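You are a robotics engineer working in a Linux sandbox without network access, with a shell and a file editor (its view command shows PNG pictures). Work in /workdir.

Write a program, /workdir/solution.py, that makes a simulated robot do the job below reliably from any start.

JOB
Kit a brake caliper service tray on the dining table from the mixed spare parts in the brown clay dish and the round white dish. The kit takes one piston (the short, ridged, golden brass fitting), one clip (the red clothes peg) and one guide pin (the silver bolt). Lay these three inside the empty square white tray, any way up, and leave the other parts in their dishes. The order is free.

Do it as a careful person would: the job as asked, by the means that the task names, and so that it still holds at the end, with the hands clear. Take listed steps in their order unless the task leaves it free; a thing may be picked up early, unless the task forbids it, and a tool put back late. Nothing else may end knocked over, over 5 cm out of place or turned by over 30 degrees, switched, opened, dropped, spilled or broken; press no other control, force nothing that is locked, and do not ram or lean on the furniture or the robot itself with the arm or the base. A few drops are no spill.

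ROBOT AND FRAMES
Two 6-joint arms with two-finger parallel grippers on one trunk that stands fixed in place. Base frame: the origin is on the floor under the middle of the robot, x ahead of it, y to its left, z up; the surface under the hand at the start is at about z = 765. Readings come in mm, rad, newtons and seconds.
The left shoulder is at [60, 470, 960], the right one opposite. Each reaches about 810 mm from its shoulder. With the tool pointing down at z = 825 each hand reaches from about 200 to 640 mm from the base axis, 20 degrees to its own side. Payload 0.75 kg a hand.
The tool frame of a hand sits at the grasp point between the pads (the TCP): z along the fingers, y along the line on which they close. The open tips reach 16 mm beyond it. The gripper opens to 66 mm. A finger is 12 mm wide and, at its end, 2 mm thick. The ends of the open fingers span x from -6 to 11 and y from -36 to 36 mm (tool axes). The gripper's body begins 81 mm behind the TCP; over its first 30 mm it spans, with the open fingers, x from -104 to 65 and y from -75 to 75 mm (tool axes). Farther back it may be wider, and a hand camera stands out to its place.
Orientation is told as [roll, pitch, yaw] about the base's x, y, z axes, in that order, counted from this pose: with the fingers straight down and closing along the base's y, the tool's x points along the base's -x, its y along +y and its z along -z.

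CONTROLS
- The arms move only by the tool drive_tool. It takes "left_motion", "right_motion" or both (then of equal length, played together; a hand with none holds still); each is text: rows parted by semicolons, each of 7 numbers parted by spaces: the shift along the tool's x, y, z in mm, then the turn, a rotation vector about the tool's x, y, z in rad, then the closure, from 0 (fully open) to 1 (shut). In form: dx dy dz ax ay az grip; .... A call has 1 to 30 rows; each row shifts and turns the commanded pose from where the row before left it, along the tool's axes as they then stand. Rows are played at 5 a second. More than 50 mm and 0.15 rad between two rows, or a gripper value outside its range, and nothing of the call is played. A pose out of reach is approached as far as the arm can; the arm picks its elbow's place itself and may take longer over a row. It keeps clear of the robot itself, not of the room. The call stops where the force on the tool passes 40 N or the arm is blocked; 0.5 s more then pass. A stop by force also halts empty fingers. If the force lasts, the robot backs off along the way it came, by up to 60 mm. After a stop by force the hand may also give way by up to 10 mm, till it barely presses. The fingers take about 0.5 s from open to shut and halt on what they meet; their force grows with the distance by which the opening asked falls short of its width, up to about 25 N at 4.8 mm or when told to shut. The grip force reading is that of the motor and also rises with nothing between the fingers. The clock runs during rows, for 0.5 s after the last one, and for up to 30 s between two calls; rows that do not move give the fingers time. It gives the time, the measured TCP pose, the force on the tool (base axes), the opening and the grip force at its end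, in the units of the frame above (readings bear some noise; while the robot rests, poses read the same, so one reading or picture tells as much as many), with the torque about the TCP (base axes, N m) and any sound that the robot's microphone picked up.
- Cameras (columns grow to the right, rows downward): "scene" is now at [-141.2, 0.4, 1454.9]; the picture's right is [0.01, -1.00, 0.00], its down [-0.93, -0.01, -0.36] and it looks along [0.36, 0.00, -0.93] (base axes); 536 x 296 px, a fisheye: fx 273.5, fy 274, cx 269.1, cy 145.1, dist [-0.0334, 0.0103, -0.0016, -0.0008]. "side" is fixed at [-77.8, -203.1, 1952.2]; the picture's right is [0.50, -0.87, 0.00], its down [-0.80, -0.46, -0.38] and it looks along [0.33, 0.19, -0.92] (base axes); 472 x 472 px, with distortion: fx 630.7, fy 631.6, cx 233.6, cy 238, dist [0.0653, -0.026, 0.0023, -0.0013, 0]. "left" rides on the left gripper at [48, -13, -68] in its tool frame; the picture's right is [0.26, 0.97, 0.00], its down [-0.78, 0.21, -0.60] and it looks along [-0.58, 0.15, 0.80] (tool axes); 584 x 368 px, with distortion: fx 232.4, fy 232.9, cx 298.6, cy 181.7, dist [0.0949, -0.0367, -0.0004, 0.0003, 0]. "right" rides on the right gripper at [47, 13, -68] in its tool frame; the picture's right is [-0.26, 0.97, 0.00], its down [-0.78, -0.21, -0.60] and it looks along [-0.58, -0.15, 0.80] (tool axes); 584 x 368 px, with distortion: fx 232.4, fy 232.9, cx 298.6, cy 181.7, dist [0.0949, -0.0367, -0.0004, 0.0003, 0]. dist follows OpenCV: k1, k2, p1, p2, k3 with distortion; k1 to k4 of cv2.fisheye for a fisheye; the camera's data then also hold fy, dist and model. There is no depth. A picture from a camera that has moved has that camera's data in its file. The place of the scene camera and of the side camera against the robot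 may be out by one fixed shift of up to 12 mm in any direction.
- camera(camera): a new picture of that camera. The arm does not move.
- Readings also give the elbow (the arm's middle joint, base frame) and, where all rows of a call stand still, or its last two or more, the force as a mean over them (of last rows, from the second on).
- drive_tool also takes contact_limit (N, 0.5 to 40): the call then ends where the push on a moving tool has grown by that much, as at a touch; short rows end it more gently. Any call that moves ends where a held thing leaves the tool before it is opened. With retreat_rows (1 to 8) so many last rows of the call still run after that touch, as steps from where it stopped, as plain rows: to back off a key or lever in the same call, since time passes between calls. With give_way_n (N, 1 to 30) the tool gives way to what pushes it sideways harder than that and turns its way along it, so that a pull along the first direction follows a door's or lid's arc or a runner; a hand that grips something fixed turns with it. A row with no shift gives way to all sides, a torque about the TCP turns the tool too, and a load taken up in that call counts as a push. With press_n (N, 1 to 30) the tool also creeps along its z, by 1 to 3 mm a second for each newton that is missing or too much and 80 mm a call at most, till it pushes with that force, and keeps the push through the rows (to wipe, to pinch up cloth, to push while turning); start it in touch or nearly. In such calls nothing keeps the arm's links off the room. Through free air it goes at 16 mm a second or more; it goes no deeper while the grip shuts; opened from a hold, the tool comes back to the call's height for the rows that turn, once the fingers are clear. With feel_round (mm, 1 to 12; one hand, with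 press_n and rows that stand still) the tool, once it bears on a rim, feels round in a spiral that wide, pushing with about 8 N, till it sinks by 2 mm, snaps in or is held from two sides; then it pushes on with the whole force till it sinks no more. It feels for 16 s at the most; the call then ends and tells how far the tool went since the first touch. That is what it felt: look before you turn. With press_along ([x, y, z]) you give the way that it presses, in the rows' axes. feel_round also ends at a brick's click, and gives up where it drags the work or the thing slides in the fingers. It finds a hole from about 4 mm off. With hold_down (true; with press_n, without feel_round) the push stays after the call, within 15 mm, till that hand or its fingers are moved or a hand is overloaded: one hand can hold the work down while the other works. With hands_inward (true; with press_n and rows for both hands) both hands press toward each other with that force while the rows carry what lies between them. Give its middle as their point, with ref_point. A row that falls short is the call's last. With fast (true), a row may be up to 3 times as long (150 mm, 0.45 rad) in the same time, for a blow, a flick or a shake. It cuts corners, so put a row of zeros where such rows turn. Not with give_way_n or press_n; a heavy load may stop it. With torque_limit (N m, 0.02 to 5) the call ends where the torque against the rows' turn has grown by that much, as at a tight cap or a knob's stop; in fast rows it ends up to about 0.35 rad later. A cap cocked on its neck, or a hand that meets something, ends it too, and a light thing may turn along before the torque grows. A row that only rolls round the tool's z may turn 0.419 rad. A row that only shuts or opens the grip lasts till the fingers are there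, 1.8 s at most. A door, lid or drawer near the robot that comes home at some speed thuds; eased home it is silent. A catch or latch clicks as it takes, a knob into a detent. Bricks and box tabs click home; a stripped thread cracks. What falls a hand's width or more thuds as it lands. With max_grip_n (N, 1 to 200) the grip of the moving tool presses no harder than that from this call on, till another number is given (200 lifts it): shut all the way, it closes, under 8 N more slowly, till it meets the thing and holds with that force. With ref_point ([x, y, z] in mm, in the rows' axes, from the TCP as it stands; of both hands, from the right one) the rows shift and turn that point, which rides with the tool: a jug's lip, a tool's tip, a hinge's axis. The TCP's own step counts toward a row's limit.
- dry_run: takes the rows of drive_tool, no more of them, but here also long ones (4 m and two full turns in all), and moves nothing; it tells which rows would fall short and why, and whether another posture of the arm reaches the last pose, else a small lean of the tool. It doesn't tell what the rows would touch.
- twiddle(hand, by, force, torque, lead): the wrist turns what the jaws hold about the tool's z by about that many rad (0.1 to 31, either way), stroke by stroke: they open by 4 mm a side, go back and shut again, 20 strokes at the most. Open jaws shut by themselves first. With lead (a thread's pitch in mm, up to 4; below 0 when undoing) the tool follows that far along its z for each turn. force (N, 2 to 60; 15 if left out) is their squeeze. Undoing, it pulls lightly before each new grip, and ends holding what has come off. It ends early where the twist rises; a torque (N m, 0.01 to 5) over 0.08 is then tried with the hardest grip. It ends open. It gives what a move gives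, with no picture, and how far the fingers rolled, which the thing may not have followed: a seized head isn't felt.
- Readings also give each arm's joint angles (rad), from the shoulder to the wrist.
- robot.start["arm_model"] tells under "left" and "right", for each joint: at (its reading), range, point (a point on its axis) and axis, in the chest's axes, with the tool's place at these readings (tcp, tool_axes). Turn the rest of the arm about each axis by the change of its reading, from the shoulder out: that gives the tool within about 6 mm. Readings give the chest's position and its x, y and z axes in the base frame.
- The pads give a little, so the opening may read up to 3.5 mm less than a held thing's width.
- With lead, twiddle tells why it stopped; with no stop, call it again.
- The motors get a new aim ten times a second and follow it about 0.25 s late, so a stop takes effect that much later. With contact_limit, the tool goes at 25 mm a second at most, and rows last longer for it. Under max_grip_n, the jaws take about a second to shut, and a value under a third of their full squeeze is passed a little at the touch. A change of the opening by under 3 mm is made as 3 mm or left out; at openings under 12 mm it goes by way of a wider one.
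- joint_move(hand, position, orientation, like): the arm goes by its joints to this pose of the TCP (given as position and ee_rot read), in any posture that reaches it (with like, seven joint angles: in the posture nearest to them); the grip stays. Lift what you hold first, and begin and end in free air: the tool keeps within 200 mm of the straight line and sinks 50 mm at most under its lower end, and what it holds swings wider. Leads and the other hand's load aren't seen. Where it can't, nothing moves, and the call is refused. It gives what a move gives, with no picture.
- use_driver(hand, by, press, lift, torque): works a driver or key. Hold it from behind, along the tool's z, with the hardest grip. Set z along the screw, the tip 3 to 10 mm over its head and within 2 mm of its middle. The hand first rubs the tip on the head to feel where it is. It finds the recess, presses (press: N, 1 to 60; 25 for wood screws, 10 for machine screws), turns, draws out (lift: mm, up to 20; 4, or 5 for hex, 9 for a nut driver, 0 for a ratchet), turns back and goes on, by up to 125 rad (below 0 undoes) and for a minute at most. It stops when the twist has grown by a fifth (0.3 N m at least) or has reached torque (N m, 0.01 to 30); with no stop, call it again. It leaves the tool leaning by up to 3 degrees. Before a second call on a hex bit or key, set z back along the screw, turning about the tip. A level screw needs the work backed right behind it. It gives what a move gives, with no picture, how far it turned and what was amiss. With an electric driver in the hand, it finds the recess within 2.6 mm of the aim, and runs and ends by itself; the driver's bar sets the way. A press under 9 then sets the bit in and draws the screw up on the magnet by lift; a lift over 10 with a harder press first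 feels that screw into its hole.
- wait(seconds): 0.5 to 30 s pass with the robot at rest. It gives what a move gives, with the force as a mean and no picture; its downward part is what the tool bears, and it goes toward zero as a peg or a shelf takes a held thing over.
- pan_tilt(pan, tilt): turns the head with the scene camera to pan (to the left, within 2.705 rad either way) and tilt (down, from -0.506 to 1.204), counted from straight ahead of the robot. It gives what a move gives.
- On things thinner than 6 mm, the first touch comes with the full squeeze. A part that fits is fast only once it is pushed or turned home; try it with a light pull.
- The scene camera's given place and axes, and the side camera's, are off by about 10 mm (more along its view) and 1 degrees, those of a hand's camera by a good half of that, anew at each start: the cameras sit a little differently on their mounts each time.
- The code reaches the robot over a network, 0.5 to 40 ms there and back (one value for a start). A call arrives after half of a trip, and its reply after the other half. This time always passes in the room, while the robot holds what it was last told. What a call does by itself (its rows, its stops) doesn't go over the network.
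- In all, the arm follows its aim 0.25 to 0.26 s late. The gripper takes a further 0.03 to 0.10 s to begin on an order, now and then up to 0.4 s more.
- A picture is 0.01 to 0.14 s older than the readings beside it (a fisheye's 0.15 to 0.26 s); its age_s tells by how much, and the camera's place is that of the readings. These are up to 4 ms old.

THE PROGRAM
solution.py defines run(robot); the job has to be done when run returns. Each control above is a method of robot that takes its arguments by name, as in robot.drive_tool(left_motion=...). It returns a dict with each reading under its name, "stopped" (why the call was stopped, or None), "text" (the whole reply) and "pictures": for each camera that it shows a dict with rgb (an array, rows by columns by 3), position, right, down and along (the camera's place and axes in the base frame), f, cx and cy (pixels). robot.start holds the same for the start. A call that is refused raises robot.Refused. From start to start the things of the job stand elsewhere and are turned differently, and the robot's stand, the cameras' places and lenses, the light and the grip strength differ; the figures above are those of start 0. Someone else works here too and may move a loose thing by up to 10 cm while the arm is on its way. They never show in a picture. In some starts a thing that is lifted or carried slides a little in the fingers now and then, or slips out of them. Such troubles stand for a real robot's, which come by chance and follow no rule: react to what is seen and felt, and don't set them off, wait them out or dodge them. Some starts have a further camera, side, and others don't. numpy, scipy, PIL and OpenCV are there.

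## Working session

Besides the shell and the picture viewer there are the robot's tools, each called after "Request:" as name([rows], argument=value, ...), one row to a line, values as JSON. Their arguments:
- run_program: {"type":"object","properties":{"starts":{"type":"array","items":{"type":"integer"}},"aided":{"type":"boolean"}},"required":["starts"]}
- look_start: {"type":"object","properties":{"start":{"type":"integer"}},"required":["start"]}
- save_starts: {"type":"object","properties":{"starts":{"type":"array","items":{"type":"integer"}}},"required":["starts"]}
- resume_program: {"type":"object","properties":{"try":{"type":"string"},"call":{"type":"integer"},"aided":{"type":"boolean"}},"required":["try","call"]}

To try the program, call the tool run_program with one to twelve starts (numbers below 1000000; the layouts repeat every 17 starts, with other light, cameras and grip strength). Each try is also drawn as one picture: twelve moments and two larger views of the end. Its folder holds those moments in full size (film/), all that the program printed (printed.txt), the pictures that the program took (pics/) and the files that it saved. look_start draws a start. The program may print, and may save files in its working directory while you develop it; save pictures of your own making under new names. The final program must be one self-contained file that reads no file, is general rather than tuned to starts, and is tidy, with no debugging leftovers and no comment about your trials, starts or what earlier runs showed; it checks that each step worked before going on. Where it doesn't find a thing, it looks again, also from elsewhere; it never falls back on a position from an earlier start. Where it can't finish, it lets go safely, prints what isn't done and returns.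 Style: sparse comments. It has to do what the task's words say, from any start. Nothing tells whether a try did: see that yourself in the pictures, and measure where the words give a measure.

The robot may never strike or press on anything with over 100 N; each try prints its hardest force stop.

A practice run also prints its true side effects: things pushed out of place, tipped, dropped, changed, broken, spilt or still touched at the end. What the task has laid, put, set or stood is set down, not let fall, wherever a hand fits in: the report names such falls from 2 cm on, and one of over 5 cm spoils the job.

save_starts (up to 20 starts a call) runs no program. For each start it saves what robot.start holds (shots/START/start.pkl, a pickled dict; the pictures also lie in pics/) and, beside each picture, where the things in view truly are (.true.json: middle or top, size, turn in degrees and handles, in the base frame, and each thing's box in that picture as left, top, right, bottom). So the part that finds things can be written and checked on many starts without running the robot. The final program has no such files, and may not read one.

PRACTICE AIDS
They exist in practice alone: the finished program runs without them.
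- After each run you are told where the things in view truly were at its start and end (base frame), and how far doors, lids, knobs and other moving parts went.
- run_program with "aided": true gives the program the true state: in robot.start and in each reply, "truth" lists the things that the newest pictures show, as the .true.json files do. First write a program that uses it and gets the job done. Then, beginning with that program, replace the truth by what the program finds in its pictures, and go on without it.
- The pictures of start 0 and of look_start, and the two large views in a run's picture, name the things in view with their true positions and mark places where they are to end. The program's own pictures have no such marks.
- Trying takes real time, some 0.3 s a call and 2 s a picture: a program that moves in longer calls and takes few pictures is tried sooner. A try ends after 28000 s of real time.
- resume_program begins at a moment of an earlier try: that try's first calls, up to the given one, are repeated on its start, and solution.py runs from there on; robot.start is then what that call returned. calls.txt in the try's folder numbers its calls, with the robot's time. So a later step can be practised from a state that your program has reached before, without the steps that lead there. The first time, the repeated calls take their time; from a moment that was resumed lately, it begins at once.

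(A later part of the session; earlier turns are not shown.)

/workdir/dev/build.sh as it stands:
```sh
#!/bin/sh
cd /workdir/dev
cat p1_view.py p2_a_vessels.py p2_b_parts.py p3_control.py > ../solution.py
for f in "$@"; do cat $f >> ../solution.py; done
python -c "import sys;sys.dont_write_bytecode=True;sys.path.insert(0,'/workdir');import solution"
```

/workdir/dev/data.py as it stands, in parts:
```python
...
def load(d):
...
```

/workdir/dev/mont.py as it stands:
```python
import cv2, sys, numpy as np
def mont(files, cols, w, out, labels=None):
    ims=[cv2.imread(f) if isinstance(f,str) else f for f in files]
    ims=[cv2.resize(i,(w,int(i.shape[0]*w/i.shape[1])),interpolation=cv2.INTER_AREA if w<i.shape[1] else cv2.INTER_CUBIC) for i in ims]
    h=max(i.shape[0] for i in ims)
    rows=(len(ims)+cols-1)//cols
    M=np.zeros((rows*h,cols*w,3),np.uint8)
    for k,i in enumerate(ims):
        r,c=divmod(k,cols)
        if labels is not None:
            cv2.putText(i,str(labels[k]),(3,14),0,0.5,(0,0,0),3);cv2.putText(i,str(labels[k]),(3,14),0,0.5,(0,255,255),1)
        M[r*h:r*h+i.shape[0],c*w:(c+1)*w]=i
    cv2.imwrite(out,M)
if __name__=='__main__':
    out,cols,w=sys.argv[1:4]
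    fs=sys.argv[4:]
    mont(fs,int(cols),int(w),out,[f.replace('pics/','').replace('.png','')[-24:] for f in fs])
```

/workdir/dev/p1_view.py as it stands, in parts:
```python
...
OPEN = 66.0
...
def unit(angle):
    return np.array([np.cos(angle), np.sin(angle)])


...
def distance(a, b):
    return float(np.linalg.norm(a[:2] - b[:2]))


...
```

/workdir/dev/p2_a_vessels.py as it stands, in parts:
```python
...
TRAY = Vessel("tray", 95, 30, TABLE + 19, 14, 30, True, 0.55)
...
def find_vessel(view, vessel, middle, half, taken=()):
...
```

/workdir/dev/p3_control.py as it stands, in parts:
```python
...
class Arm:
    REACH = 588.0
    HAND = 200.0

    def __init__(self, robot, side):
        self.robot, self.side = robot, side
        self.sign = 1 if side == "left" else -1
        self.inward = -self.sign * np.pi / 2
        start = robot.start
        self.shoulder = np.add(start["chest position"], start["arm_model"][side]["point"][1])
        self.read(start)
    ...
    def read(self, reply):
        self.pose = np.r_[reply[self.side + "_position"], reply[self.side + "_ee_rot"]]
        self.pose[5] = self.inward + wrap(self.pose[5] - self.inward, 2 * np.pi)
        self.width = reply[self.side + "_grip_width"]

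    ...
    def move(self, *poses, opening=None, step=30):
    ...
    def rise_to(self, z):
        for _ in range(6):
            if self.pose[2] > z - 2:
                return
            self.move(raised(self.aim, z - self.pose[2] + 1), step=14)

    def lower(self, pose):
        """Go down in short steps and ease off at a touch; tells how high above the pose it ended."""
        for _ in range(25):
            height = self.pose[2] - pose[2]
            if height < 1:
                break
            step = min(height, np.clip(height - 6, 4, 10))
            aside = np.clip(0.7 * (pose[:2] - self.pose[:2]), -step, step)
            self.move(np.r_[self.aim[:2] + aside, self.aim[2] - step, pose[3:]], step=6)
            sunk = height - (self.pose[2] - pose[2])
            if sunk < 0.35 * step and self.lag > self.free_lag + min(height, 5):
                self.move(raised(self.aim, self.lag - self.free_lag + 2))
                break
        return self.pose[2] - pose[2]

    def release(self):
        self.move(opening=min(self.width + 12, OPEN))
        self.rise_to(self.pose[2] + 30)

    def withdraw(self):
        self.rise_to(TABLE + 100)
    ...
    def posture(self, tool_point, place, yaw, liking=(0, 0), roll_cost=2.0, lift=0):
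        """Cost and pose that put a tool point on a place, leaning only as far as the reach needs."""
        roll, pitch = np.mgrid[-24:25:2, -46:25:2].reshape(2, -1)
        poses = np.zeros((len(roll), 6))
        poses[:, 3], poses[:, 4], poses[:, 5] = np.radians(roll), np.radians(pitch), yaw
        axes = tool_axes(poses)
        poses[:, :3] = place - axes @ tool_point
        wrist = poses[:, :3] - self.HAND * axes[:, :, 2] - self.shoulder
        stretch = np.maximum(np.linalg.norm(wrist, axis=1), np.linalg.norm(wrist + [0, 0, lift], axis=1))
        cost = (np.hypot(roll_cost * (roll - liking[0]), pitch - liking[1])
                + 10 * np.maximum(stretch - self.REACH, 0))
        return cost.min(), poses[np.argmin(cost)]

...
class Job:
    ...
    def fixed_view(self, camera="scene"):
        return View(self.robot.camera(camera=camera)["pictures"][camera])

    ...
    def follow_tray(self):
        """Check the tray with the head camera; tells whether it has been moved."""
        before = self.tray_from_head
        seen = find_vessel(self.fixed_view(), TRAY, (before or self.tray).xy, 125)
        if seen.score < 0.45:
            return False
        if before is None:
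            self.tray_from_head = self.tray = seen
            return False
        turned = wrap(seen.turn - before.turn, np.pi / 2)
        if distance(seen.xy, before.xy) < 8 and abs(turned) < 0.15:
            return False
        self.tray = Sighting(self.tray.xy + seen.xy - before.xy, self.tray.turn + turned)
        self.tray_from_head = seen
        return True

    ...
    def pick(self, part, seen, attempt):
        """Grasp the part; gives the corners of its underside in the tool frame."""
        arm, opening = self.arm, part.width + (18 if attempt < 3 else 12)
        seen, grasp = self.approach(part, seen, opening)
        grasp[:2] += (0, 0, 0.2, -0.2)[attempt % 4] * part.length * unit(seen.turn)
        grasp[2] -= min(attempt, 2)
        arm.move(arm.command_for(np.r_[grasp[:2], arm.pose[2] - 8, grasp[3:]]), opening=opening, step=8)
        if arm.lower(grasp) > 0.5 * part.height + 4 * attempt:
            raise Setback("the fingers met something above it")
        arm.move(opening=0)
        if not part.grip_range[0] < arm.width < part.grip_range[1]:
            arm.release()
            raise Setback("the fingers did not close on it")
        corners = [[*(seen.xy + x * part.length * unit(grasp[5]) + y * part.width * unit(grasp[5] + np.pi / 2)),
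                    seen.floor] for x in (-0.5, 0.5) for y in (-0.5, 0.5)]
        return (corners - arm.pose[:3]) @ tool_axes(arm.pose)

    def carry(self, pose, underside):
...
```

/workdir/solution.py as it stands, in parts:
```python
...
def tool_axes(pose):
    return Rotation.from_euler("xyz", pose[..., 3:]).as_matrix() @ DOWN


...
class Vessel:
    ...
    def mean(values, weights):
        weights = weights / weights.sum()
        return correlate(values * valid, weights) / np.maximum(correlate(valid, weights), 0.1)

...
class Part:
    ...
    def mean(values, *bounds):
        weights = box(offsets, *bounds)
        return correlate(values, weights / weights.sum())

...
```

View /workdir/runs/007_start105/film.png

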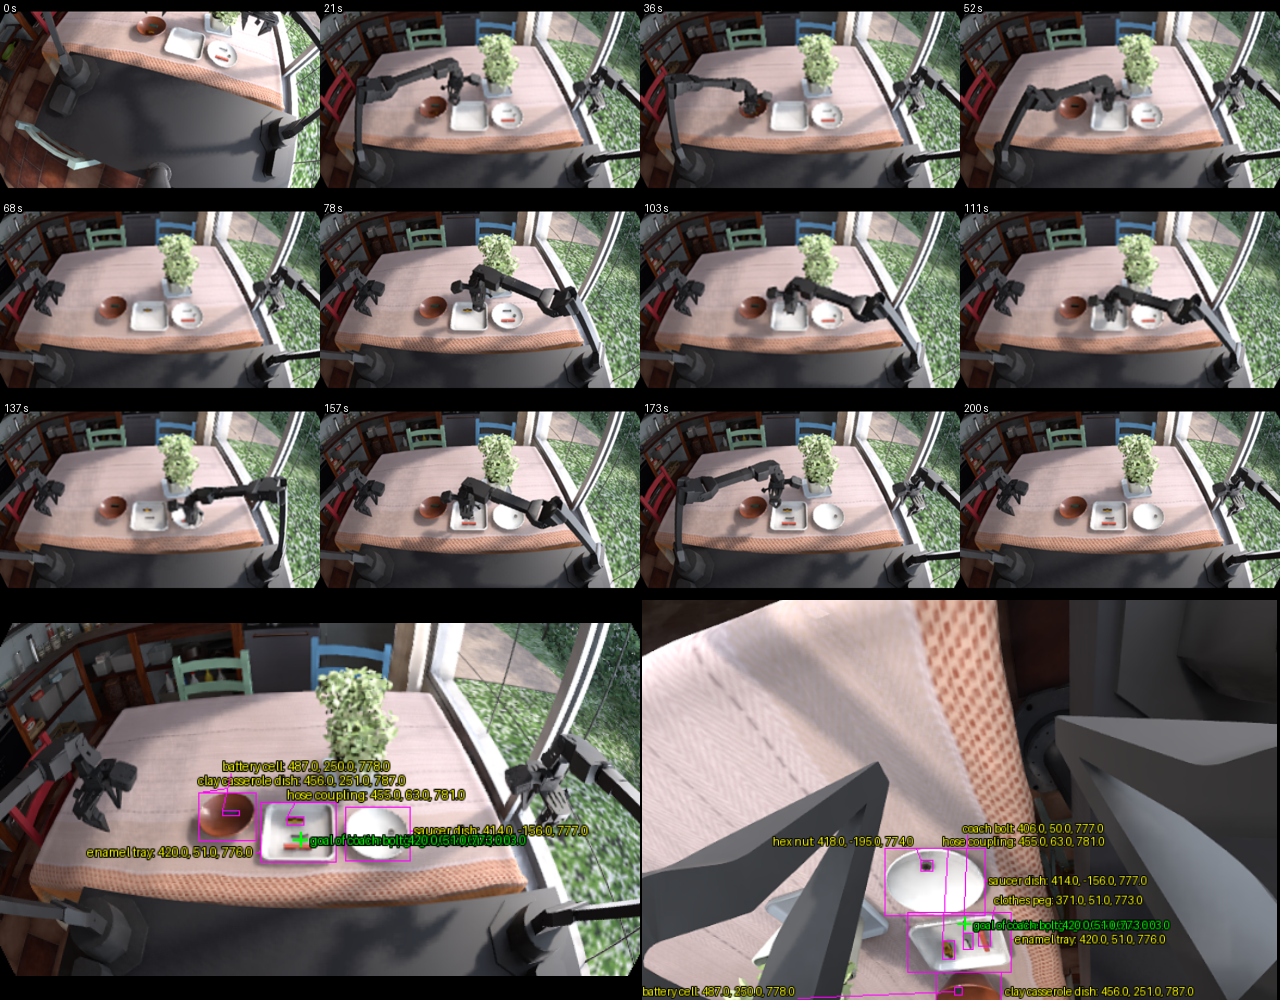

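```bash
cd /workdir/dev; cat data.py; cat > fs.py <<'E'
import pickle,glob,sys,numpy as np
sys.dont_write_bytecode=True
sys.path.insert(0,'/workdir')
import solution as S
rows=[]
for d in sorted(glob.glob(sys.argv[1])):
    st,log=pickle.load(open(d+'/log.pkl','rb'))
    for side in('left','right'):
        sh=np.add(st['chest position'],st['arm_model'][side]['point'][1])
        R=[]
        for e in log:
            if e['call']=='drive_tool' and side+'_motion' in e['args']:
                r=e['reply'];p=np.r_[r[side+'_position'],r[side+'_ee_rot']]
                w=np.linalg.norm(p[:3]-200*S.tool_axes(p)[:,2]-sh)
                R.append([w,r[side+'_joint angles'][3],np.linalg.norm(r[side+'_force']),np.degrees(np.hypot(p[3],p[4]))])
        R=np.array(R);rows.append(R)
        i=np.argmax(R[:,2])
        print(d[-8:],side,'maxF',R[i].round(2),'max stretch',R[:,0].max().round(),'min elbow',R[:,1].min(),'max lean',R[:,3].max().round())
R=np.concatenate(rows)
for a in [0,500,540,560,570,575,580,584,588,592,596]:
    b={0:500,500:540,540:560,560:570,570:575,575:580}.get(a,a+4)
    m=(R[:,0]>=a)&(R[:,0]<b)
    if m.any(): print(a,b,m.sum(),R[m,1].mean().round(2),np.percentile(R[m,2],[50,90,100]).round(1))
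E
python fs.py '/workdir/runs/00[67]_*'
```

```text
import pickle,glob,os,sys,re,json
import numpy as np
sys.path.insert(0,'/workdir/dev')
from mont import mont
NS={}
for f in sorted(glob.glob('/workdir/dev/p[12]_*.py')): exec(compile(open(f).read(),f,'exec'),globals())
np.set_printoptions(suppress=True,linewidth=200,precision=2)
def pose_of(r,h): return np.r_[r[h+'_position'],r[h+'_ee_rot']]
def load(d):
    st,LOG=pickle.load(open(d+'/log.pkl','rb'))
    out=[];s=d.split('/')[-1].replace('_start','_')
    T0={t['name']:t for t in st.get('truth',[])}
    for i,e in [(-1,dict(reply=st,state=st,tag='start',truth=LOG[5]['truth']))]+list(enumerate(LOG)):
        for c,p in e['reply'].get('pictures',{}).items():
            v=View(p,pose_of(e['state'],c),e['state'][c+'_grip_width']) if c in('left','right') else View(p)
            v.cam,v.tag,v.truth,v.run,v.i=c,e['tag'],e['truth'],s,i;v.label=f"{s} {i} {c} {v.tag}"
            out.append(v)
    cf=d+'/mount.pkl'
    if not os.path.exists(cf):
        pickle.dump({h:mounting_error([v for v in out if v.cam==h and v.opening>65][:3]) for h in('left','right')},open(cf,'wb'))
    M=pickle.load(open(cf,'rb'))
    for v in out:
        if v.cam in M: v.remount(M[v.cam])
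    return out
def shots():
    out=[]
    for d in sorted(glob.glob('/workdir/shots/*'),key=lambda d:int(d.split('/')[-1])):
        st=pickle.load(open(d+'/start.pkl','rb'));T={}
        for f in glob.glob(d+'/pics/*.true.json'):
            for t in json.load(open(f))['things']: T[t['name']]=t
        for c,p in st['pictures'].items():
            v=View(p,pose_of(st,c)) if c in('left','right') else View(p)
            if c in('left','right'):
                cf=f'{d}/mount_{c}.npy'
                if not os.path.exists(cf): np.save(cf,mounting_error([v]))
                v.remount(np.load(cf))
            v.cam,v.tag,v.truth,v.run,v.i=c,'shot',T,'s'+d.split('/')[-1],0;v.label=f"{v.run} {c} shot";out.append(v)
    return out
def views(pat,runs='00[35]*'):
    return [v for d in sorted(glob.glob('/workdir/runs/'+runs)) if os.path.exists(d+'/log.pkl') for v in load(d) if re.search(pat,v.label)]
def bgr(im,ok=None):
    o=np.clip(im,0,255).astype(np.uint8)[...,::-1].copy()
    if ok is not None: o[~ok]=o[~ok]//3+np.array([60,0,0],np.uint8)
    return o
start100 left maxF [586.6   0.7  35.4   4.7] max stretch 596.0 min elbow 0.571 max lean 6.0
start100 right maxF [529.7   1.2  22.8   1.8] max stretch 547.0 min elbow 1.082 max lean 2.0
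start101 left maxF [586.1   0.7  33.    9.1] max stretch 593.0 min elbow 0.616 max lean 10.0
start101 right maxF [589.    0.7  30.5   8.9] max stretch 595.0 min elbow 0.583 max lean 15.0
start102 left maxF [583.5   0.7  32.1   2.3] max stretch 591.0 min elbow 0.632 max lean 4.0
start102 right maxF [521.6   1.3  21.3   1.6] max stretch 537.0 min elbow 1.161 max lean 3.0
start101 left maxF [583.7   0.7  32.4  10. ] max stretch 591.0 min elbow 0.63 max lean 10.0
start101 right maxF [589.6   0.7  33.8  11.1] max stretch 596.0 min elbow 0.565 max lean 21.0
start103 left maxF [589.    0.7  31.2  20.1] max stretch 594.0 min elbow 0.588 max lean 21.0
start103 right maxF [588.4   0.7  36.9  21.6] max stretch 595.0 min elbow 0.562 max lean 40.0
start104 left maxF [582.    0.8  31.4  26.1] max stretch 588.0 min elbow 0.686 max lean 27.0
start104 right maxF [326.7   2.2  13.2   1.2] max stretch 327.0 min elbow 2.201 max lean 1.0
start105 left maxF [574.8   0.8  26.3   0.4] max stretch 583.0 min elbow 0.742 max lean 3.0
start105 right maxF [588.5   0.7  37.9   3.1] max stretch 595.0 min elbow 0.583 max lean 15.0
start106 left maxF [585.1   0.7  30.2  13.9] max stretch 587.0 min elbow 0.696 max lean 14.0
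start106 right maxF [324.4   2.2  12.6   0.9] max stretch 324.0 min elbow 2.208 max lean 1.0
start107 left maxF [585.    0.7  32.2   4.2] max stretch 589.0 min elbow 0.668 max lean 5.0
start107 right maxF [325.5   2.2  12.2   1.1] max stretch 326.0 min elbow 2.204 max lean 1.0
start108 left maxF [530.6   1.2  23.2   0.3] max stretch 538.0 min elbow 1.152 max lean 3.0
start108 right maxF [590.7   0.6  35.2   0.8] max stretch 596.0 min elbow 0.569 max lean 10.0
start109 left maxF [585.9   0.7  34.4  12.9] max stretch 594.0 min elbow 0.595 max lean 14.0
start109 right maxF [486.4   1.5  20.    1.6] max stretch 509.0 min elbow 1.344 max lean 3.0
0 500 462 1.79 [ 8.8 15.7 21.9]
500 540 123 1.28 [ 8.1 20.3 23.6]
540 560 32 1.05 [11.4 25.3 29.1]
560 570 13 0.94 [21.4 26.9 28.5]
570 575 9 0.86 [24.4 30.8 31.5]
575 580 27 0.8 [10.  28.6 32. ]
580 584 118 0.76 [ 9.4 31.1 33.9]
584 588 99 0.71 [10.1 32.  35.4]
588 592 29 0.66 [11.6 35.1 37.9]
592 596 12 0.59 [ 9.4 10.9 13.4]
```

```bash
cd /workdir/dev; cat > lb.py <<'E'
import re,glob,sys,numpy as np
np.set_printoptions(suppress=True,precision=1,linewidth=200)
R=[]
for d in sorted(glob.glob(sys.argv[1])):
    L=open(d+'/notes.txt').read().split('\n');prev=None;flag=None
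    for l in L:
        m=re.match(r'(\d+) +(left|right) (\d+) rows at \[(.*?)\] bias \[(.*?)\].* w (\S+)',l)
        if m:
            cur=(np.array(m[4].split(),float),np.array(m[5].split(),float),float(m[6]),1 if m[2]=='left' else -1)
            if prev is not None and prev[0][2]<802 and cur[1][2]>prev[1][2]+8:
                s=np.array([1,cur[3],1])
                R.append(np.r_[prev[2],prev[0][:2]*s[:2],prev[1]*s,cur[1]*s,(cur[0]-prev[0])[:3]*s,(cur[0]-prev[0])[3:5]*s[1:]])
            prev=cur
R=np.array(R)
print('w x y | bias down | bias up | drift | dori')
if len(sys.argv)>2: print(R[::int(sys.argv[2])])
print(R.mean(0));print(R.std(0))
print('drift rms',np.sqrt((R[:,9:11]**2).sum(1).mean()),'mirror residual',np.sqrt(((R[:,6:8]+R[:,3:5])**2).sum(1).mean()))
E
python lb.py '/workdir/runs/007_*' 2
```

```text
w x y | bias down | bias up | drift | dori
[[  21.1  483.2  239.     1.3    0.6   -3.6    5.6   -1.7   17.5   -4.3    2.3   33.4   -1.8    1. ]
 [  12.8  500.4  151.6    0.     3.5   -6.6    7.5   -1.1   20.8   -7.5    4.6    7.2   -2.3    1.5]
 [  10.2  433.4  150.2   -1.     3.6   -6.9    6.1   -1.8   16.    -7.1    5.4   12.1   -2.     1.8]
 [  20.8  545.9  243.5   -2.7    3.9   -6.1    6.1    0.4   20.6   -8.8    3.5   29.    -2.6    0.8]
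 [  12.7  565.   153.3   -1.6    3.3   -6.1    6.8   -1.7   25.9   -8.4    5.     5.7   -2.7    1.7]
 [  10.4  501.4  149.1   -1.8    4.4   -6.     6.3   -0.3   20.1   -8.1    4.7   12.7   -2.2    1.3]
 [  21.3  386.5  281.    -0.3    1.9   -5.4    3.5   -1.7    8.9   -3.8    3.6   39.6   -1.5    0.9]
 [  12.9  402.5 -103.5   -1.9    0.9   -5.7    2.8   -5.6   27.8   -4.7    6.5    7.8   -1.7    2.3]
 [  20.9  434.1  245.5   -2.3    2.8   -8.     6.3   -3.    13.1   -8.6    5.8   33.    -2.1    1.4]
 [  12.9  449.1  148.2   -1.6    2.3   -8.     6.    -5.    16.8   -7.6    7.3    8.9   -2.     2. ]
 [  10.4  384.8  147.6   -3.5    2.6   -8.8    3.9   -4.9   14.4   -7.4    7.5   10.8   -1.9    2.2]
 [  21.1  385.   341.7   -4.9    2.8   -6.7    3.5   -0.8    9.    -8.4    3.6   38.5   -2.1    1. ]
 [  13.   406.3  -52.2   -2.8   -0.    -6.     1.8   -7.2   26.7   -4.6    7.2    3.8   -1.5    2.6]
 [  10.1  341.5  -46.1   -5.2    1.9   -6.4   -1.    -7.3   22.7   -4.2    9.2    3.1   -1.1    2.8]
 [  20.9  382.6  375.8   -4.9    0.8   -5.1    4.9   -3.     7.8   -9.8    3.8   41.3   -2.1    0.8]
 [  13.   398.7  -18.    -3.3   -2.6    1.8    0.9   -8.8   27.6   -4.2    6.2    6.7   -1.3    2. ]
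 [  10.6  333.5  -17.7   -3.7   -0.3    0.7   -0.    -8.3   26.    -3.7    8.     6.7   -1.1    2.5]
 [  21.   385.3  274.1   -4.3    3.7   -7.7    3.9   -2.1    8.7   -8.2    5.8   37.7   -2.2    1. ]
 [  12.9  406.1  128.9   -1.6    3.    -6.7    3.8   -2.4   15.5   -5.4    5.4   10.9   -1.9    2.1]
 [  10.2  343.1  126.2   -0.4    0.3   -2.9    3.4   -4.    14.4   -3.8    4.3   15.7   -1.1    1.3]
 [  21.1  383.4  132.6   -1.9    4.2   -9.5    6.2   -3.5   13.    -8.1    7.7   32.1   -1.9    1.8]
 [  12.7  403.2  273.3   -3.7    1.5   -6.2    4.5   -3.2    9.6   -8.2    4.7   16.1   -2.     1. ]
 [  10.4  338.6  272.3   -3.9    2.2   -5.2    3.6   -3.6    7.4   -7.5    5.8   19.4   -1.9    1.5]]
[ 20.6 413.4  99.5  -2.2   1.4  -5.3   3.7  -4.3  18.6  -5.9   5.7  12.6  -1.7   1.7]
[  7.7  64.9 126.1   1.8   1.7   2.4   1.9   2.2   6.3   1.8   1.5  11.7   0.4   0.5]
drift rms 8.540631786018398 mirror residual 5.846422168635535
```

```bash
cd /workdir/dev; cat > ft.py <<'E'
exec(open('data.py').read())
for d in sorted(glob.glob('/workdir/runs/007_*')):
    V=[v for v in load(d) if v.cam=='scene' and v.i>=0]
    f=find_vessel(V[0],TRAY,np.array([480.,0]),(220,540));o=[]
    for v in V[1:]:
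        s=find_vessel(v,TRAY,f.xy,125)
        k=find_vessel(v,TRAY,f.xy,4)
        o.append((distance(s.xy,f.xy),s.score,k.score))
    o=np.array(o)
    sh=[max(find_vessel(V[0],TRAY,f.xy+r*unit(a),4).score for a in np.arange(8)*np.pi/4) for r in(15,20,30,50)]
    print(d[-3:],round(f.score,2),'maxd',o[:,0].max().round(),'min',o[:,1].min().round(2),'max gap',(o[:,1]-o[:,2]).max().round(2),'shifted',np.round(sh,2))
E
python ft.py
```

```text
101 0.72 maxd 4.0 min 0.48 max gap 0.0 shifted [0.62 0.55 0.43 0.35]
103 0.96 maxd 5.0 min 0.59 max gap 0.0 shifted [0.82 0.71 0.52 0.36]
104 0.83 maxd 4.0 min 0.42 max gap 0.0 shifted [0.65 0.58 0.45 0.39]
105 0.84 maxd 8.0 min 0.61 max gap 0.06 shifted [0.74 0.65 0.63 0.5 ]
106 0.87 maxd 4.0 min 0.47 max gap 0.0 shifted [0.73 0.67 0.5  0.3 ]
107 1.06 maxd 2.0 min 0.4 max gap 0.0 shifted [0.81 0.67 0.58 0.42]
108 0.97 maxd 6.0 min 0.62 max gap 0.0 shifted [0.78 0.66 0.55 0.48]
109 0.86 maxd 4.0 min 0.57 max gap 0.0 shifted [0.69 0.63 0.5  0.4 ]
```

```bash
cd /workdir/dev; python - <<'E'
s=open('p3_control.py').read()
def rep(a,b):
    global s
    assert s.count(a)==1,a
    s=s.replace(a,b)
rep('''        cost = (np.hypot(roll_cost * (roll - liking[0]), pitch - liking[1])
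                + 10 * np.maximum(stretch - self.REACH, 0))
''','''        cost = (np.hypot(roll_cost * (roll - liking[0]), pitch - liking[1]) ** 2 / 12
                + 0.6 * np.maximum(stretch - self.EASY_REACH, 0) + 10 * np.maximum(stretch - self.REACH, 0))
''')
rep("    REACH = 588.0\n","    EASY_REACH, REACH = 565.0, 586.0\n")
rep('''    def lower(self, pose):''','''    def lift_off(self):
        """Start upwards, a little outwards too, since the joints' friction draws the hand in."""
        outward = (self.pose[:2] - self.shoulder[:2]) / distance(self.pose, self.shoulder)
        self.move(self.aim + np.r_[6 * outward, 16, 0, 0, 0], step=10)

    def lower(self, pose):''')
rep('''        self.move(opening=min(self.width + 12, OPEN))
        self.rise_to(self.pose[2] + 30)
''','''        self.move(opening=min(self.width + 12, OPEN))
        self.lift_off()
        self.rise_to(self.pose[2] + 25)
''')
rep('''        return (corners - arm.pose[:3]) @ tool_axes(arm.pose)
''','''        underside = (corners - arm.pose[:3]) @ tool_axes(arm.pose)
        arm.lift_off()
        return underside
''')
rep('''        before = self.tray_from_head
        seen = find_vessel(self.fixed_view(), TRAY, (before or self.tray).xy, 125)
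''','''        view, before = self.fixed_view(), self.tray_from_head
        seen = find_vessel(view, TRAY, (before or self.tray).xy, 125)
''')
rep('''        if distance(seen.xy, before.xy) < 8 and abs(turned) < 0.15:
''','''        if seen.score < find_vessel(view, TRAY, before.xy, 4).score + 0.1 and abs(turned) < 0.2:
''')
open('p3_control.py','w').write(s)
E
./build.sh debug_tail.py; python - <<'E'
import pickle
st,log=pickle.load(open('/workdir/runs/007_start105/log.pkl','rb'))
print(log[118]['reply']['text']);print(log[119]['reply']['text']);print(log[119]['args'],log[119]['reply'].keys())
E
```

```text
taken
t: 159.2
left_position: [279.6, 460.5, 997.7]
left_ee_rot: [-0.007, -0.009, -1.569]
left_force: [-0.4, 0.2, -1.7]
left_torque: [-0.07, -0.31, 0.01]
left_grip_width: 65.9
left_gripper_force: 0.2
left_joint angles: [0.035, -0.438, 0.0, 2.208, 0.009, 1.377, -1.538]
left_elbow: [-13.2, 473.0, 1256.8]
right_position: [381.2, 32.6, 876.1]
right_ee_rot: [-0.024, -0.089, 1.554]
right_force: [-19.1, -29.2, -4.1]
right_torque: [0.1, -0.12, 0.02]
right_grip_width: 66.0
right_gripper_force: 0.1
right_joint angles: [0.993, 0.951, 0.0, 0.654, 0.026, 1.447, -0.562]
right_elbow: [212.1, -236.0, 1086.1]
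right joints allow a turn about the tool's z of: [3.491, -2.443]
chest position: [0.0, -0.2, 959.9]
chest axes: [[1.0, 0.0, 0.0], [0.0, 1.0, 0.0], [0.0, 0.0, 1.0]]
head pan, tilt: [0.002, 0.801]
stops so far: 1, the hardest at 40 N
stopped in row 2 (right hand): the force on the tool passed its limit at 40 N (the readings are from after the stop); the commanded pose is now the measured one
{'right_motion': '18.97252 -17.27084 -4.66320 -0.00342 0.01654 -0.02655 0.00000; 19.49907 -16.74460 -4.40321 -0.00296 0.01653 -0.02661 0.00000'} dict_keys(['stopped', 'text', 't', 'left_position', 'left_ee_rot', 'left_force', 'left_torque', 'left_grip_width', 'left_gripper_force', 'left_joint angles', 'left_elbow', 'right_position', 'right_ee_rot', 'right_force', 'right_torque', 'right_grip_width', 'right_gripper_force', 'right_joint angles', 'right_elbow', "right joints allow a turn about the tool's z of", 'chest position', 'chest axes', 'head pan, tilt', 'stops so far', 'stopped in row 2 (right hand)', 'pictures'])
```

Request:
run_program(starts=[110,111,112,113,114,115,116,117])

```text
start 110: the program ran to its end; ended at 186 s after 138 calls; force stops 0; side effects: none; picture: runs/008_start110/film.png
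truly, at the start (base frame, mm): hose coupling middle [385.0, 389.0, 782.0], turned -90.0 degrees; enamel tray middle [370.0, 189.0, 776.0], turned -90.0 degrees; clothes peg middle [340.0, -11.0, 773.0], turned -90.0 degrees; coach bolt middle [405.0, -11.0, 777.0], turned -90.0 degrees; clothes peg jaw middle [340.0, -16.0, 781.0], turned to -0.0 degrees (shut 0.0, open 11.0); saucer dish middle [370.0, -11.0, 777.0], turned -90.0 degrees; hex nut middle [373.0, -51.0, 774.0], turned -90.0 degrees; basil plant middle [592.0, 37.0, 943.0], turned -82.0 degrees; clay casserole dish middle [410.0, 389.0, 787.0], turned -90.0 degrees; plant saucer middle [595.0, 35.0, 774.0], turned -82.0 degrees; battery cell middle [440.0, 389.0, 778.0], turned -90.0 degrees
truly, at the end (base frame, mm): hose coupling middle [415.0, 208.0, 781.0], turned -90.0 degrees; enamel tray middle [370.0, 189.0, 776.0], turned -90.0 degrees; clothes peg middle [330.0, 206.0, 773.0], turned -87.0 degrees; coach bolt middle [371.0, 201.0, 777.0], turned -88.0 degrees; clay casserole dish middle [410.0, 389.0, 787.0], turned -90.0 degrees; battery cell middle [440.0, 389.0, 778.0], turned -90.0 degrees; clothes peg jaw middle [330.0, 201.0, 781.0], turned to -0.0 degrees (shut 0.0, open 11.0)
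truly, parts that move: clothes peg jaw turns from 0 (shut) to 11 (open) degrees: -0 at the start, -0 to -0 on the way, -0 at the end
SETBACK 52 approach it was lost from view
The piston, the clip and the guide pin lie in the tray.

start 111: the program ran to its end; ended at 188 s after 131 calls; force stops 0; side effects: none; picture: runs/008_start111/film.png
truly, at the start (base frame, mm): hose coupling middle [385.0, 212.0, 782.0], turned -90.0 degrees; enamel tray middle [370.0, 12.0, 776.0], turned -90.0 degrees; clothes peg middle [340.0, -188.0, 773.0], turned -90.0 degrees; coach bolt middle [405.0, -188.0, 777.0], turned -90.0 degrees; clay casserole dish middle [410.0, 212.0, 787.0], turned -90.0 degrees; battery cell middle [440.0, 212.0, 778.0], turned -90.0 degrees; clothes peg jaw middle [340.0, -193.0, 781.0], turned to -0.0 degrees (shut 0.0, open 11.0); hex nut middle [373.0, -228.0, 774.0], turned -90.0 degrees; saucer dish middle [370.0, -188.0, 777.0], turned -90.0 degrees; basil plant middle [592.0, -141.0, 943.0], turned -82.0 degrees; plant saucer middle [595.0, -143.0, 774.0], turned -82.0 degrees
truly, at the end (base frame, mm): hose coupling middle [414.0, 25.0, 781.0], turned -90.0 degrees; enamel tray middle [370.0, 12.0, 776.0], turned -90.0 degrees; clothes peg middle [331.0, 5.0, 773.0], turned -89.0 degrees; coach bolt middle [369.0, 2.0, 777.0], turned -89.0 degrees; hex nut middle [372.0, -229.0, 774.0], turned -90.0 degrees; clay casserole dish middle [411.0, 211.0, 787.0], turned -90.0 degrees; saucer dish middle [369.0, -189.0, 777.0], turned -90.0 degrees; battery cell middle [441.0, 211.0, 778.0], turned -90.0 degrees
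truly, parts that move: clothes peg jaw turns from 0 (shut) to 11 (open) degrees: -0 at the start, -0 to -0 on the way, -0 at the end
The piston, the clip and the guide pin lie in the tray.

start 112: the program ran to its end; ended at 194 s after 135 calls; force stops 0; side effects: none; picture: runs/008_start112/film.png
truly, at the start (base frame, mm): hose coupling middle [501.0, 250.0, 782.0], turned -90.0 degrees; enamel tray middle [486.0, 50.0, 776.0], turned -90.0 degrees; clothes peg middle [456.0, -150.0, 773.0], turned -90.0 degrees; coach bolt middle [521.0, -150.0, 777.0], turned -90.0 degrees; clay casserole dish middle [526.0, 250.0, 787.0], turned -90.0 degrees; clothes peg jaw middle [456.0, -155.0, 781.0], turned to -0.0 degrees (shut 0.0, open 11.0); battery cell middle [556.0, 250.0, 778.0], turned -90.0 degrees; saucer dish middle [486.0, -150.0, 777.0], turned -90.0 degrees; hex nut middle [489.0, -190.0, 774.0], turned -90.0 degrees; basil plant middle [707.0, -103.0, 943.0], turned -82.0 degrees; woven tablecloth middle [703.0, 277.0, 717.0], its own corners [[128.0, 974.0, 464.0], [230.0, -577.0, 532.0], [1236.0, -541.0, 530.0], [1203.0, 1015.0, 472.0]], 63% lying open
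truly, at the end (base frame, mm): hose coupling middle [529.0, 62.0, 781.0], turned -91.0 degrees; enamel tray middle [486.0, 51.0, 776.0], turned -90.0 degrees; clothes peg middle [447.0, 48.0, 773.0], turned -92.0 degrees; coach bolt middle [485.0, 48.0, 777.0], turned -94.0 degrees; clay casserole dish middle [527.0, 250.0, 787.0], turned -90.0 degrees; hex nut middle [489.0, -191.0, 774.0], turned -90.0 degrees; battery cell middle [556.0, 250.0, 778.0], turned -90.0 degrees; saucer dish middle [485.0, -151.0, 777.0], turned -90.0 degrees
truly, parts that move: clothes peg jaw turns from 0 (shut) to 11 (open) degrees: -0 at the start, -0 to -0 on the way, -0 at the end
The piston, the clip and the guide pin lie in the tray.

start 113: the program ran to its end; ended at 179 s after 129 calls; force stops 0; side effects: none; picture: runs/008_start113/film.png
truly, at the start (base frame, mm): hose coupling middle [385.0, 92.0, 782.0], turned -90.0 degrees; enamel tray middle [370.0, -108.0, 776.0], turned -90.0 degrees; clothes peg middle [340.0, -308.0, 773.0], turned -90.0 degrees; coach bolt middle [405.0, -308.0, 777.0], turned -90.0 degrees; clay casserole dish middle [410.0, 92.0, 787.0], turned -90.0 degrees; battery cell middle [440.0, 92.0, 778.0], turned -90.0 degrees; hex nut middle [373.0, -348.0, 774.0], turned -90.0 degrees; clothes peg jaw middle [340.0, -313.0, 781.0], turned to -0.0 degrees (shut 0.0, open 11.0); saucer dish middle [370.0, -308.0, 777.0], turned -90.0 degrees; basil plant middle [592.0, -261.0, 943.0], turned -82.0 degrees; plant saucer middle [595.0, -263.0, 774.0], turned -82.0 degrees
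truly, at the end (base frame, mm): hose coupling middle [403.0, -90.0, 781.0], turned -91.0 degrees; enamel tray middle [370.0, -108.0, 776.0], turned -90.0 degrees; clothes peg middle [325.0, -116.0, 773.0], turned -91.0 degrees; coach bolt middle [363.0, -116.0, 777.0], turned -91.0 degrees; hex nut middle [373.0, -349.0, 774.0], turned -90.0 degrees; saucer dish middle [370.0, -309.0, 777.0], turned -90.0 degrees; basil plant middle [591.0, -261.0, 943.0], turned -82.0 degrees; clothes peg jaw middle [325.0, -121.0, 781.0], turned to -0.0 degrees (shut 0.0, open 11.0); plant saucer middle [595.0, -263.0, 774.0], turned -82.0 degrees; clay casserole dish middle [406.0, 95.0, 787.0], turned -91.0 degrees
truly, parts that move: clothes peg jaw turns from 0 (shut) to 11 (open) degrees: -0 at the start, -0 to -0 on the way, -0 at the end
The piston, the clip and the guide pin lie in the tray.

start 114: the program ran to its end; ended at 184 s after 131 calls; force stops 0; side effects: none; picture: runs/008_start114/film.png
truly, at the start (base frame, mm): hose coupling middle [385.0, 204.0, 782.0], turned -90.0 degrees; enamel tray middle [370.0, 4.0, 776.0], turned -90.0 degrees; clothes peg middle [340.0, -196.0, 773.0], turned -90.0 degrees; coach bolt middle [405.0, -196.0, 777.0], turned -90.0 degrees; clay casserole dish middle [410.0, 204.0, 787.0], turned -90.0 degrees; battery cell middle [440.0, 204.0, 778.0], turned -90.0 degrees; clothes peg jaw middle [340.0, -201.0, 781.0], turned to -0.0 degrees (shut 0.0, open 11.0); saucer dish middle [370.0, -196.0, 777.0], turned -90.0 degrees; hex nut middle [373.0, -236.0, 774.0], turned -90.0 degrees; basil plant middle [592.0, -148.0, 943.0], turned -82.0 degrees; plant saucer middle [595.0, -150.0,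 774.0], turned -82.0 degrees
truly, at the end (base frame, mm): hose coupling middle [408.0, 10.0, 781.0], turned -92.0 degrees; enamel tray middle [370.0, 4.0, 776.0], turned -90.0 degrees; clothes peg middle [323.0, -6.0, 773.0], turned -92.0 degrees; coach bolt middle [362.0, -1.0, 777.0], turned -91.0 degrees; hex nut middle [373.0, -237.0, 774.0], turned -90.0 degrees; saucer dish middle [370.0, -197.0, 777.0], turned -90.0 degrees; clay casserole dish middle [408.0, 204.0, 787.0], turned -90.0 degrees; battery cell middle [438.0, 204.0, 778.0], turned -90.0 degrees
truly, parts that move: clothes peg jaw turns from 0 (shut) to 11 (open) degrees: -0 at the start, -0 to -0 on the way, -0 at the end
The piston, the clip and the guide pin lie in the tray.

start 115: the program ran to its end; ended at 178 s after 126 calls; force stops 0; side effects: none; picture: runs/008_start115/film.png
truly, at the start (base frame, mm): hose coupling middle [385.0, 146.0, 782.0], turned -90.0 degrees; enamel tray middle [370.0, -54.0, 776.0], turned -90.0 degrees; clothes peg middle [340.0, -254.0, 773.0], turned -90.0 degrees; coach bolt middle [405.0, -254.0, 777.0], turned -90.0 degrees; clay casserole dish middle [410.0, 146.0, 787.0], turned -90.0 degrees; battery cell middle [440.0, 146.0, 778.0], turned -90.0 degrees; clothes peg jaw middle [340.0, -259.0, 781.0], turned to -0.0 degrees (shut 0.0, open 11.0); saucer dish middle [370.0, -254.0, 777.0], turned -90.0 degrees; basil plant middle [592.0, -206.0, 943.0], turned -82.0 degrees; hex nut middle [373.0, -294.0, 774.0], turned -90.0 degrees; plant saucer middle [595.0, -208.0, 774.0], turned -82.0 degrees
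truly, at the end (base frame, mm): hose coupling middle [415.0, -28.0, 781.0], turned -90.0 degrees; enamel tray middle [370.0, -54.0, 776.0], turned -90.0 degrees; clothes peg middle [336.0, -55.0, 773.0], turned -89.0 degrees; coach bolt middle [373.0, -53.0, 777.0], turned -90.0 degrees; hex nut middle [374.0, -295.0, 774.0], turned -89.0 degrees; saucer dish middle [370.0, -255.0, 777.0], turned -89.0 degrees; clay casserole dish middle [406.0, 149.0, 787.0], turned -90.0 degrees; battery cell middle [436.0, 149.0, 778.0], turned -90.0 degrees; basil plant middle [590.0, -204.0, 943.0], turned -83.0 degrees
truly, parts that move: clothes peg jaw turns from 0 (shut) to 11 (open) degrees: -0 at the start, -0 to -0 on the way, -0 at the end
The piston, the clip and the guide pin lie in the tray.

start 116: the program ran to its end; ended at 169 s after 127 calls; force stops 0; side effects: none; picture: runs/008_start116/film.png
truly, at the start (base frame, mm): hose coupling middle [385.0, 346.0, 782.0], turned -90.0 degrees; enamel tray middle [370.0, 146.0, 776.0], turned -90.0 degrees; clothes peg middle [340.0, -54.0, 773.0], turned -90.0 degrees; coach bolt middle [405.0, -54.0, 777.0], turned -90.0 degrees; clay casserole dish middle [410.0, 346.0, 787.0], turned -90.0 degrees; battery cell middle [440.0, 346.0, 778.0], turned -90.0 degrees; clothes peg jaw middle [340.0, -59.0, 781.0], turned to -0.0 degrees (shut 0.0, open 11.0); saucer dish middle [370.0, -54.0, 777.0], turned -90.0 degrees; hex nut middle [373.0, -94.0, 774.0], turned -90.0 degrees; basil plant middle [592.0, -7.0, 943.0], turned -82.0 degrees; plant saucer middle [595.0, -9.0, 774.0], turned -82.0 degrees
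truly, at the end (base frame, mm): hose coupling middle [405.0, 161.0, 781.0], turned -90.0 degrees; enamel tray middle [371.0, 144.0, 776.0], turned -89.0 degrees; clothes peg middle [316.0, 148.0, 773.0], turned -91.0 degrees; coach bolt middle [357.0, 123.0, 777.0], turned -89.0 degrees; clay casserole dish middle [409.0, 346.0, 787.0], turned -90.0 degrees; battery cell middle [440.0, 346.0, 778.0], turned -90.0 degrees; clothes peg jaw middle [316.0, 143.0, 781.0], turned to -0.0 degrees (shut 0.0, open 11.0); hex nut middle [374.0, -93.0, 774.0], turned -90.0 degrees
truly, parts that move: clothes peg jaw turns from 0 (shut) to 11 (open) degrees: -0 at the start, -0 to -0 on the way, -0 at the end
The piston, the clip and the guide pin lie in the tray.

start 117: the program ran to its end; ended at 184 s after 130 calls; force stops 0; side effects: none; picture: runs/008_start117/film.png
truly, at the start (base frame, mm): hose coupling middle [385.0, 177.0, 782.0], turned -90.0 degrees; enamel tray middle [370.0, -23.0, 776.0], turned -90.0 degrees; clothes peg middle [340.0, -223.0, 773.0], turned -90.0 degrees; coach bolt middle [405.0, -223.0, 777.0], turned -90.0 degrees; clothes peg jaw middle [340.0, -228.0, 781.0], turned to -0.0 degrees (shut 0.0, open 11.0); hex nut middle [373.0, -263.0, 774.0], turned -90.0 degrees; saucer dish middle [370.0, -223.0, 777.0], turned -90.0 degrees; basil plant middle [592.0, -176.0, 943.0], turned -82.0 degrees; clay casserole dish middle [410.0, 177.0, 787.0], turned -90.0 degrees; battery cell middle [440.0, 177.0, 778.0], turned -90.0 degrees; plant saucer middle [595.0, -178.0, 774.0], turned -82.0 degrees
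truly, at the end (base frame, mm): hose coupling middle [411.0, -33.0, 781.0], turned -92.0 degrees; enamel tray middle [370.0, -22.0, 776.0], turned -90.0 degrees; clothes peg middle [331.0, -30.0, 773.0], turned -92.0 degrees; coach bolt middle [368.0, -23.0, 777.0], turned -92.0 degrees; hex nut middle [373.0, -263.0, 774.0], turned -90.0 degrees; saucer dish middle [370.0, -224.0, 777.0], turned -90.0 degrees; clay casserole dish middle [408.0, 178.0, 787.0], turned -90.0 degrees; battery cell middle [438.0, 178.0, 778.0], turned -90.0 degrees; basil plant middle [592.0, -176.0, 943.0], turned -82.0 degrees
truly, parts that move: clothes peg jaw turns from 0 (shut) to 11 (open) degrees: -0 at the start, -0 to -0 on the way, -0 at the end
The piston, the clip and the guide pin lie in the tray.
```

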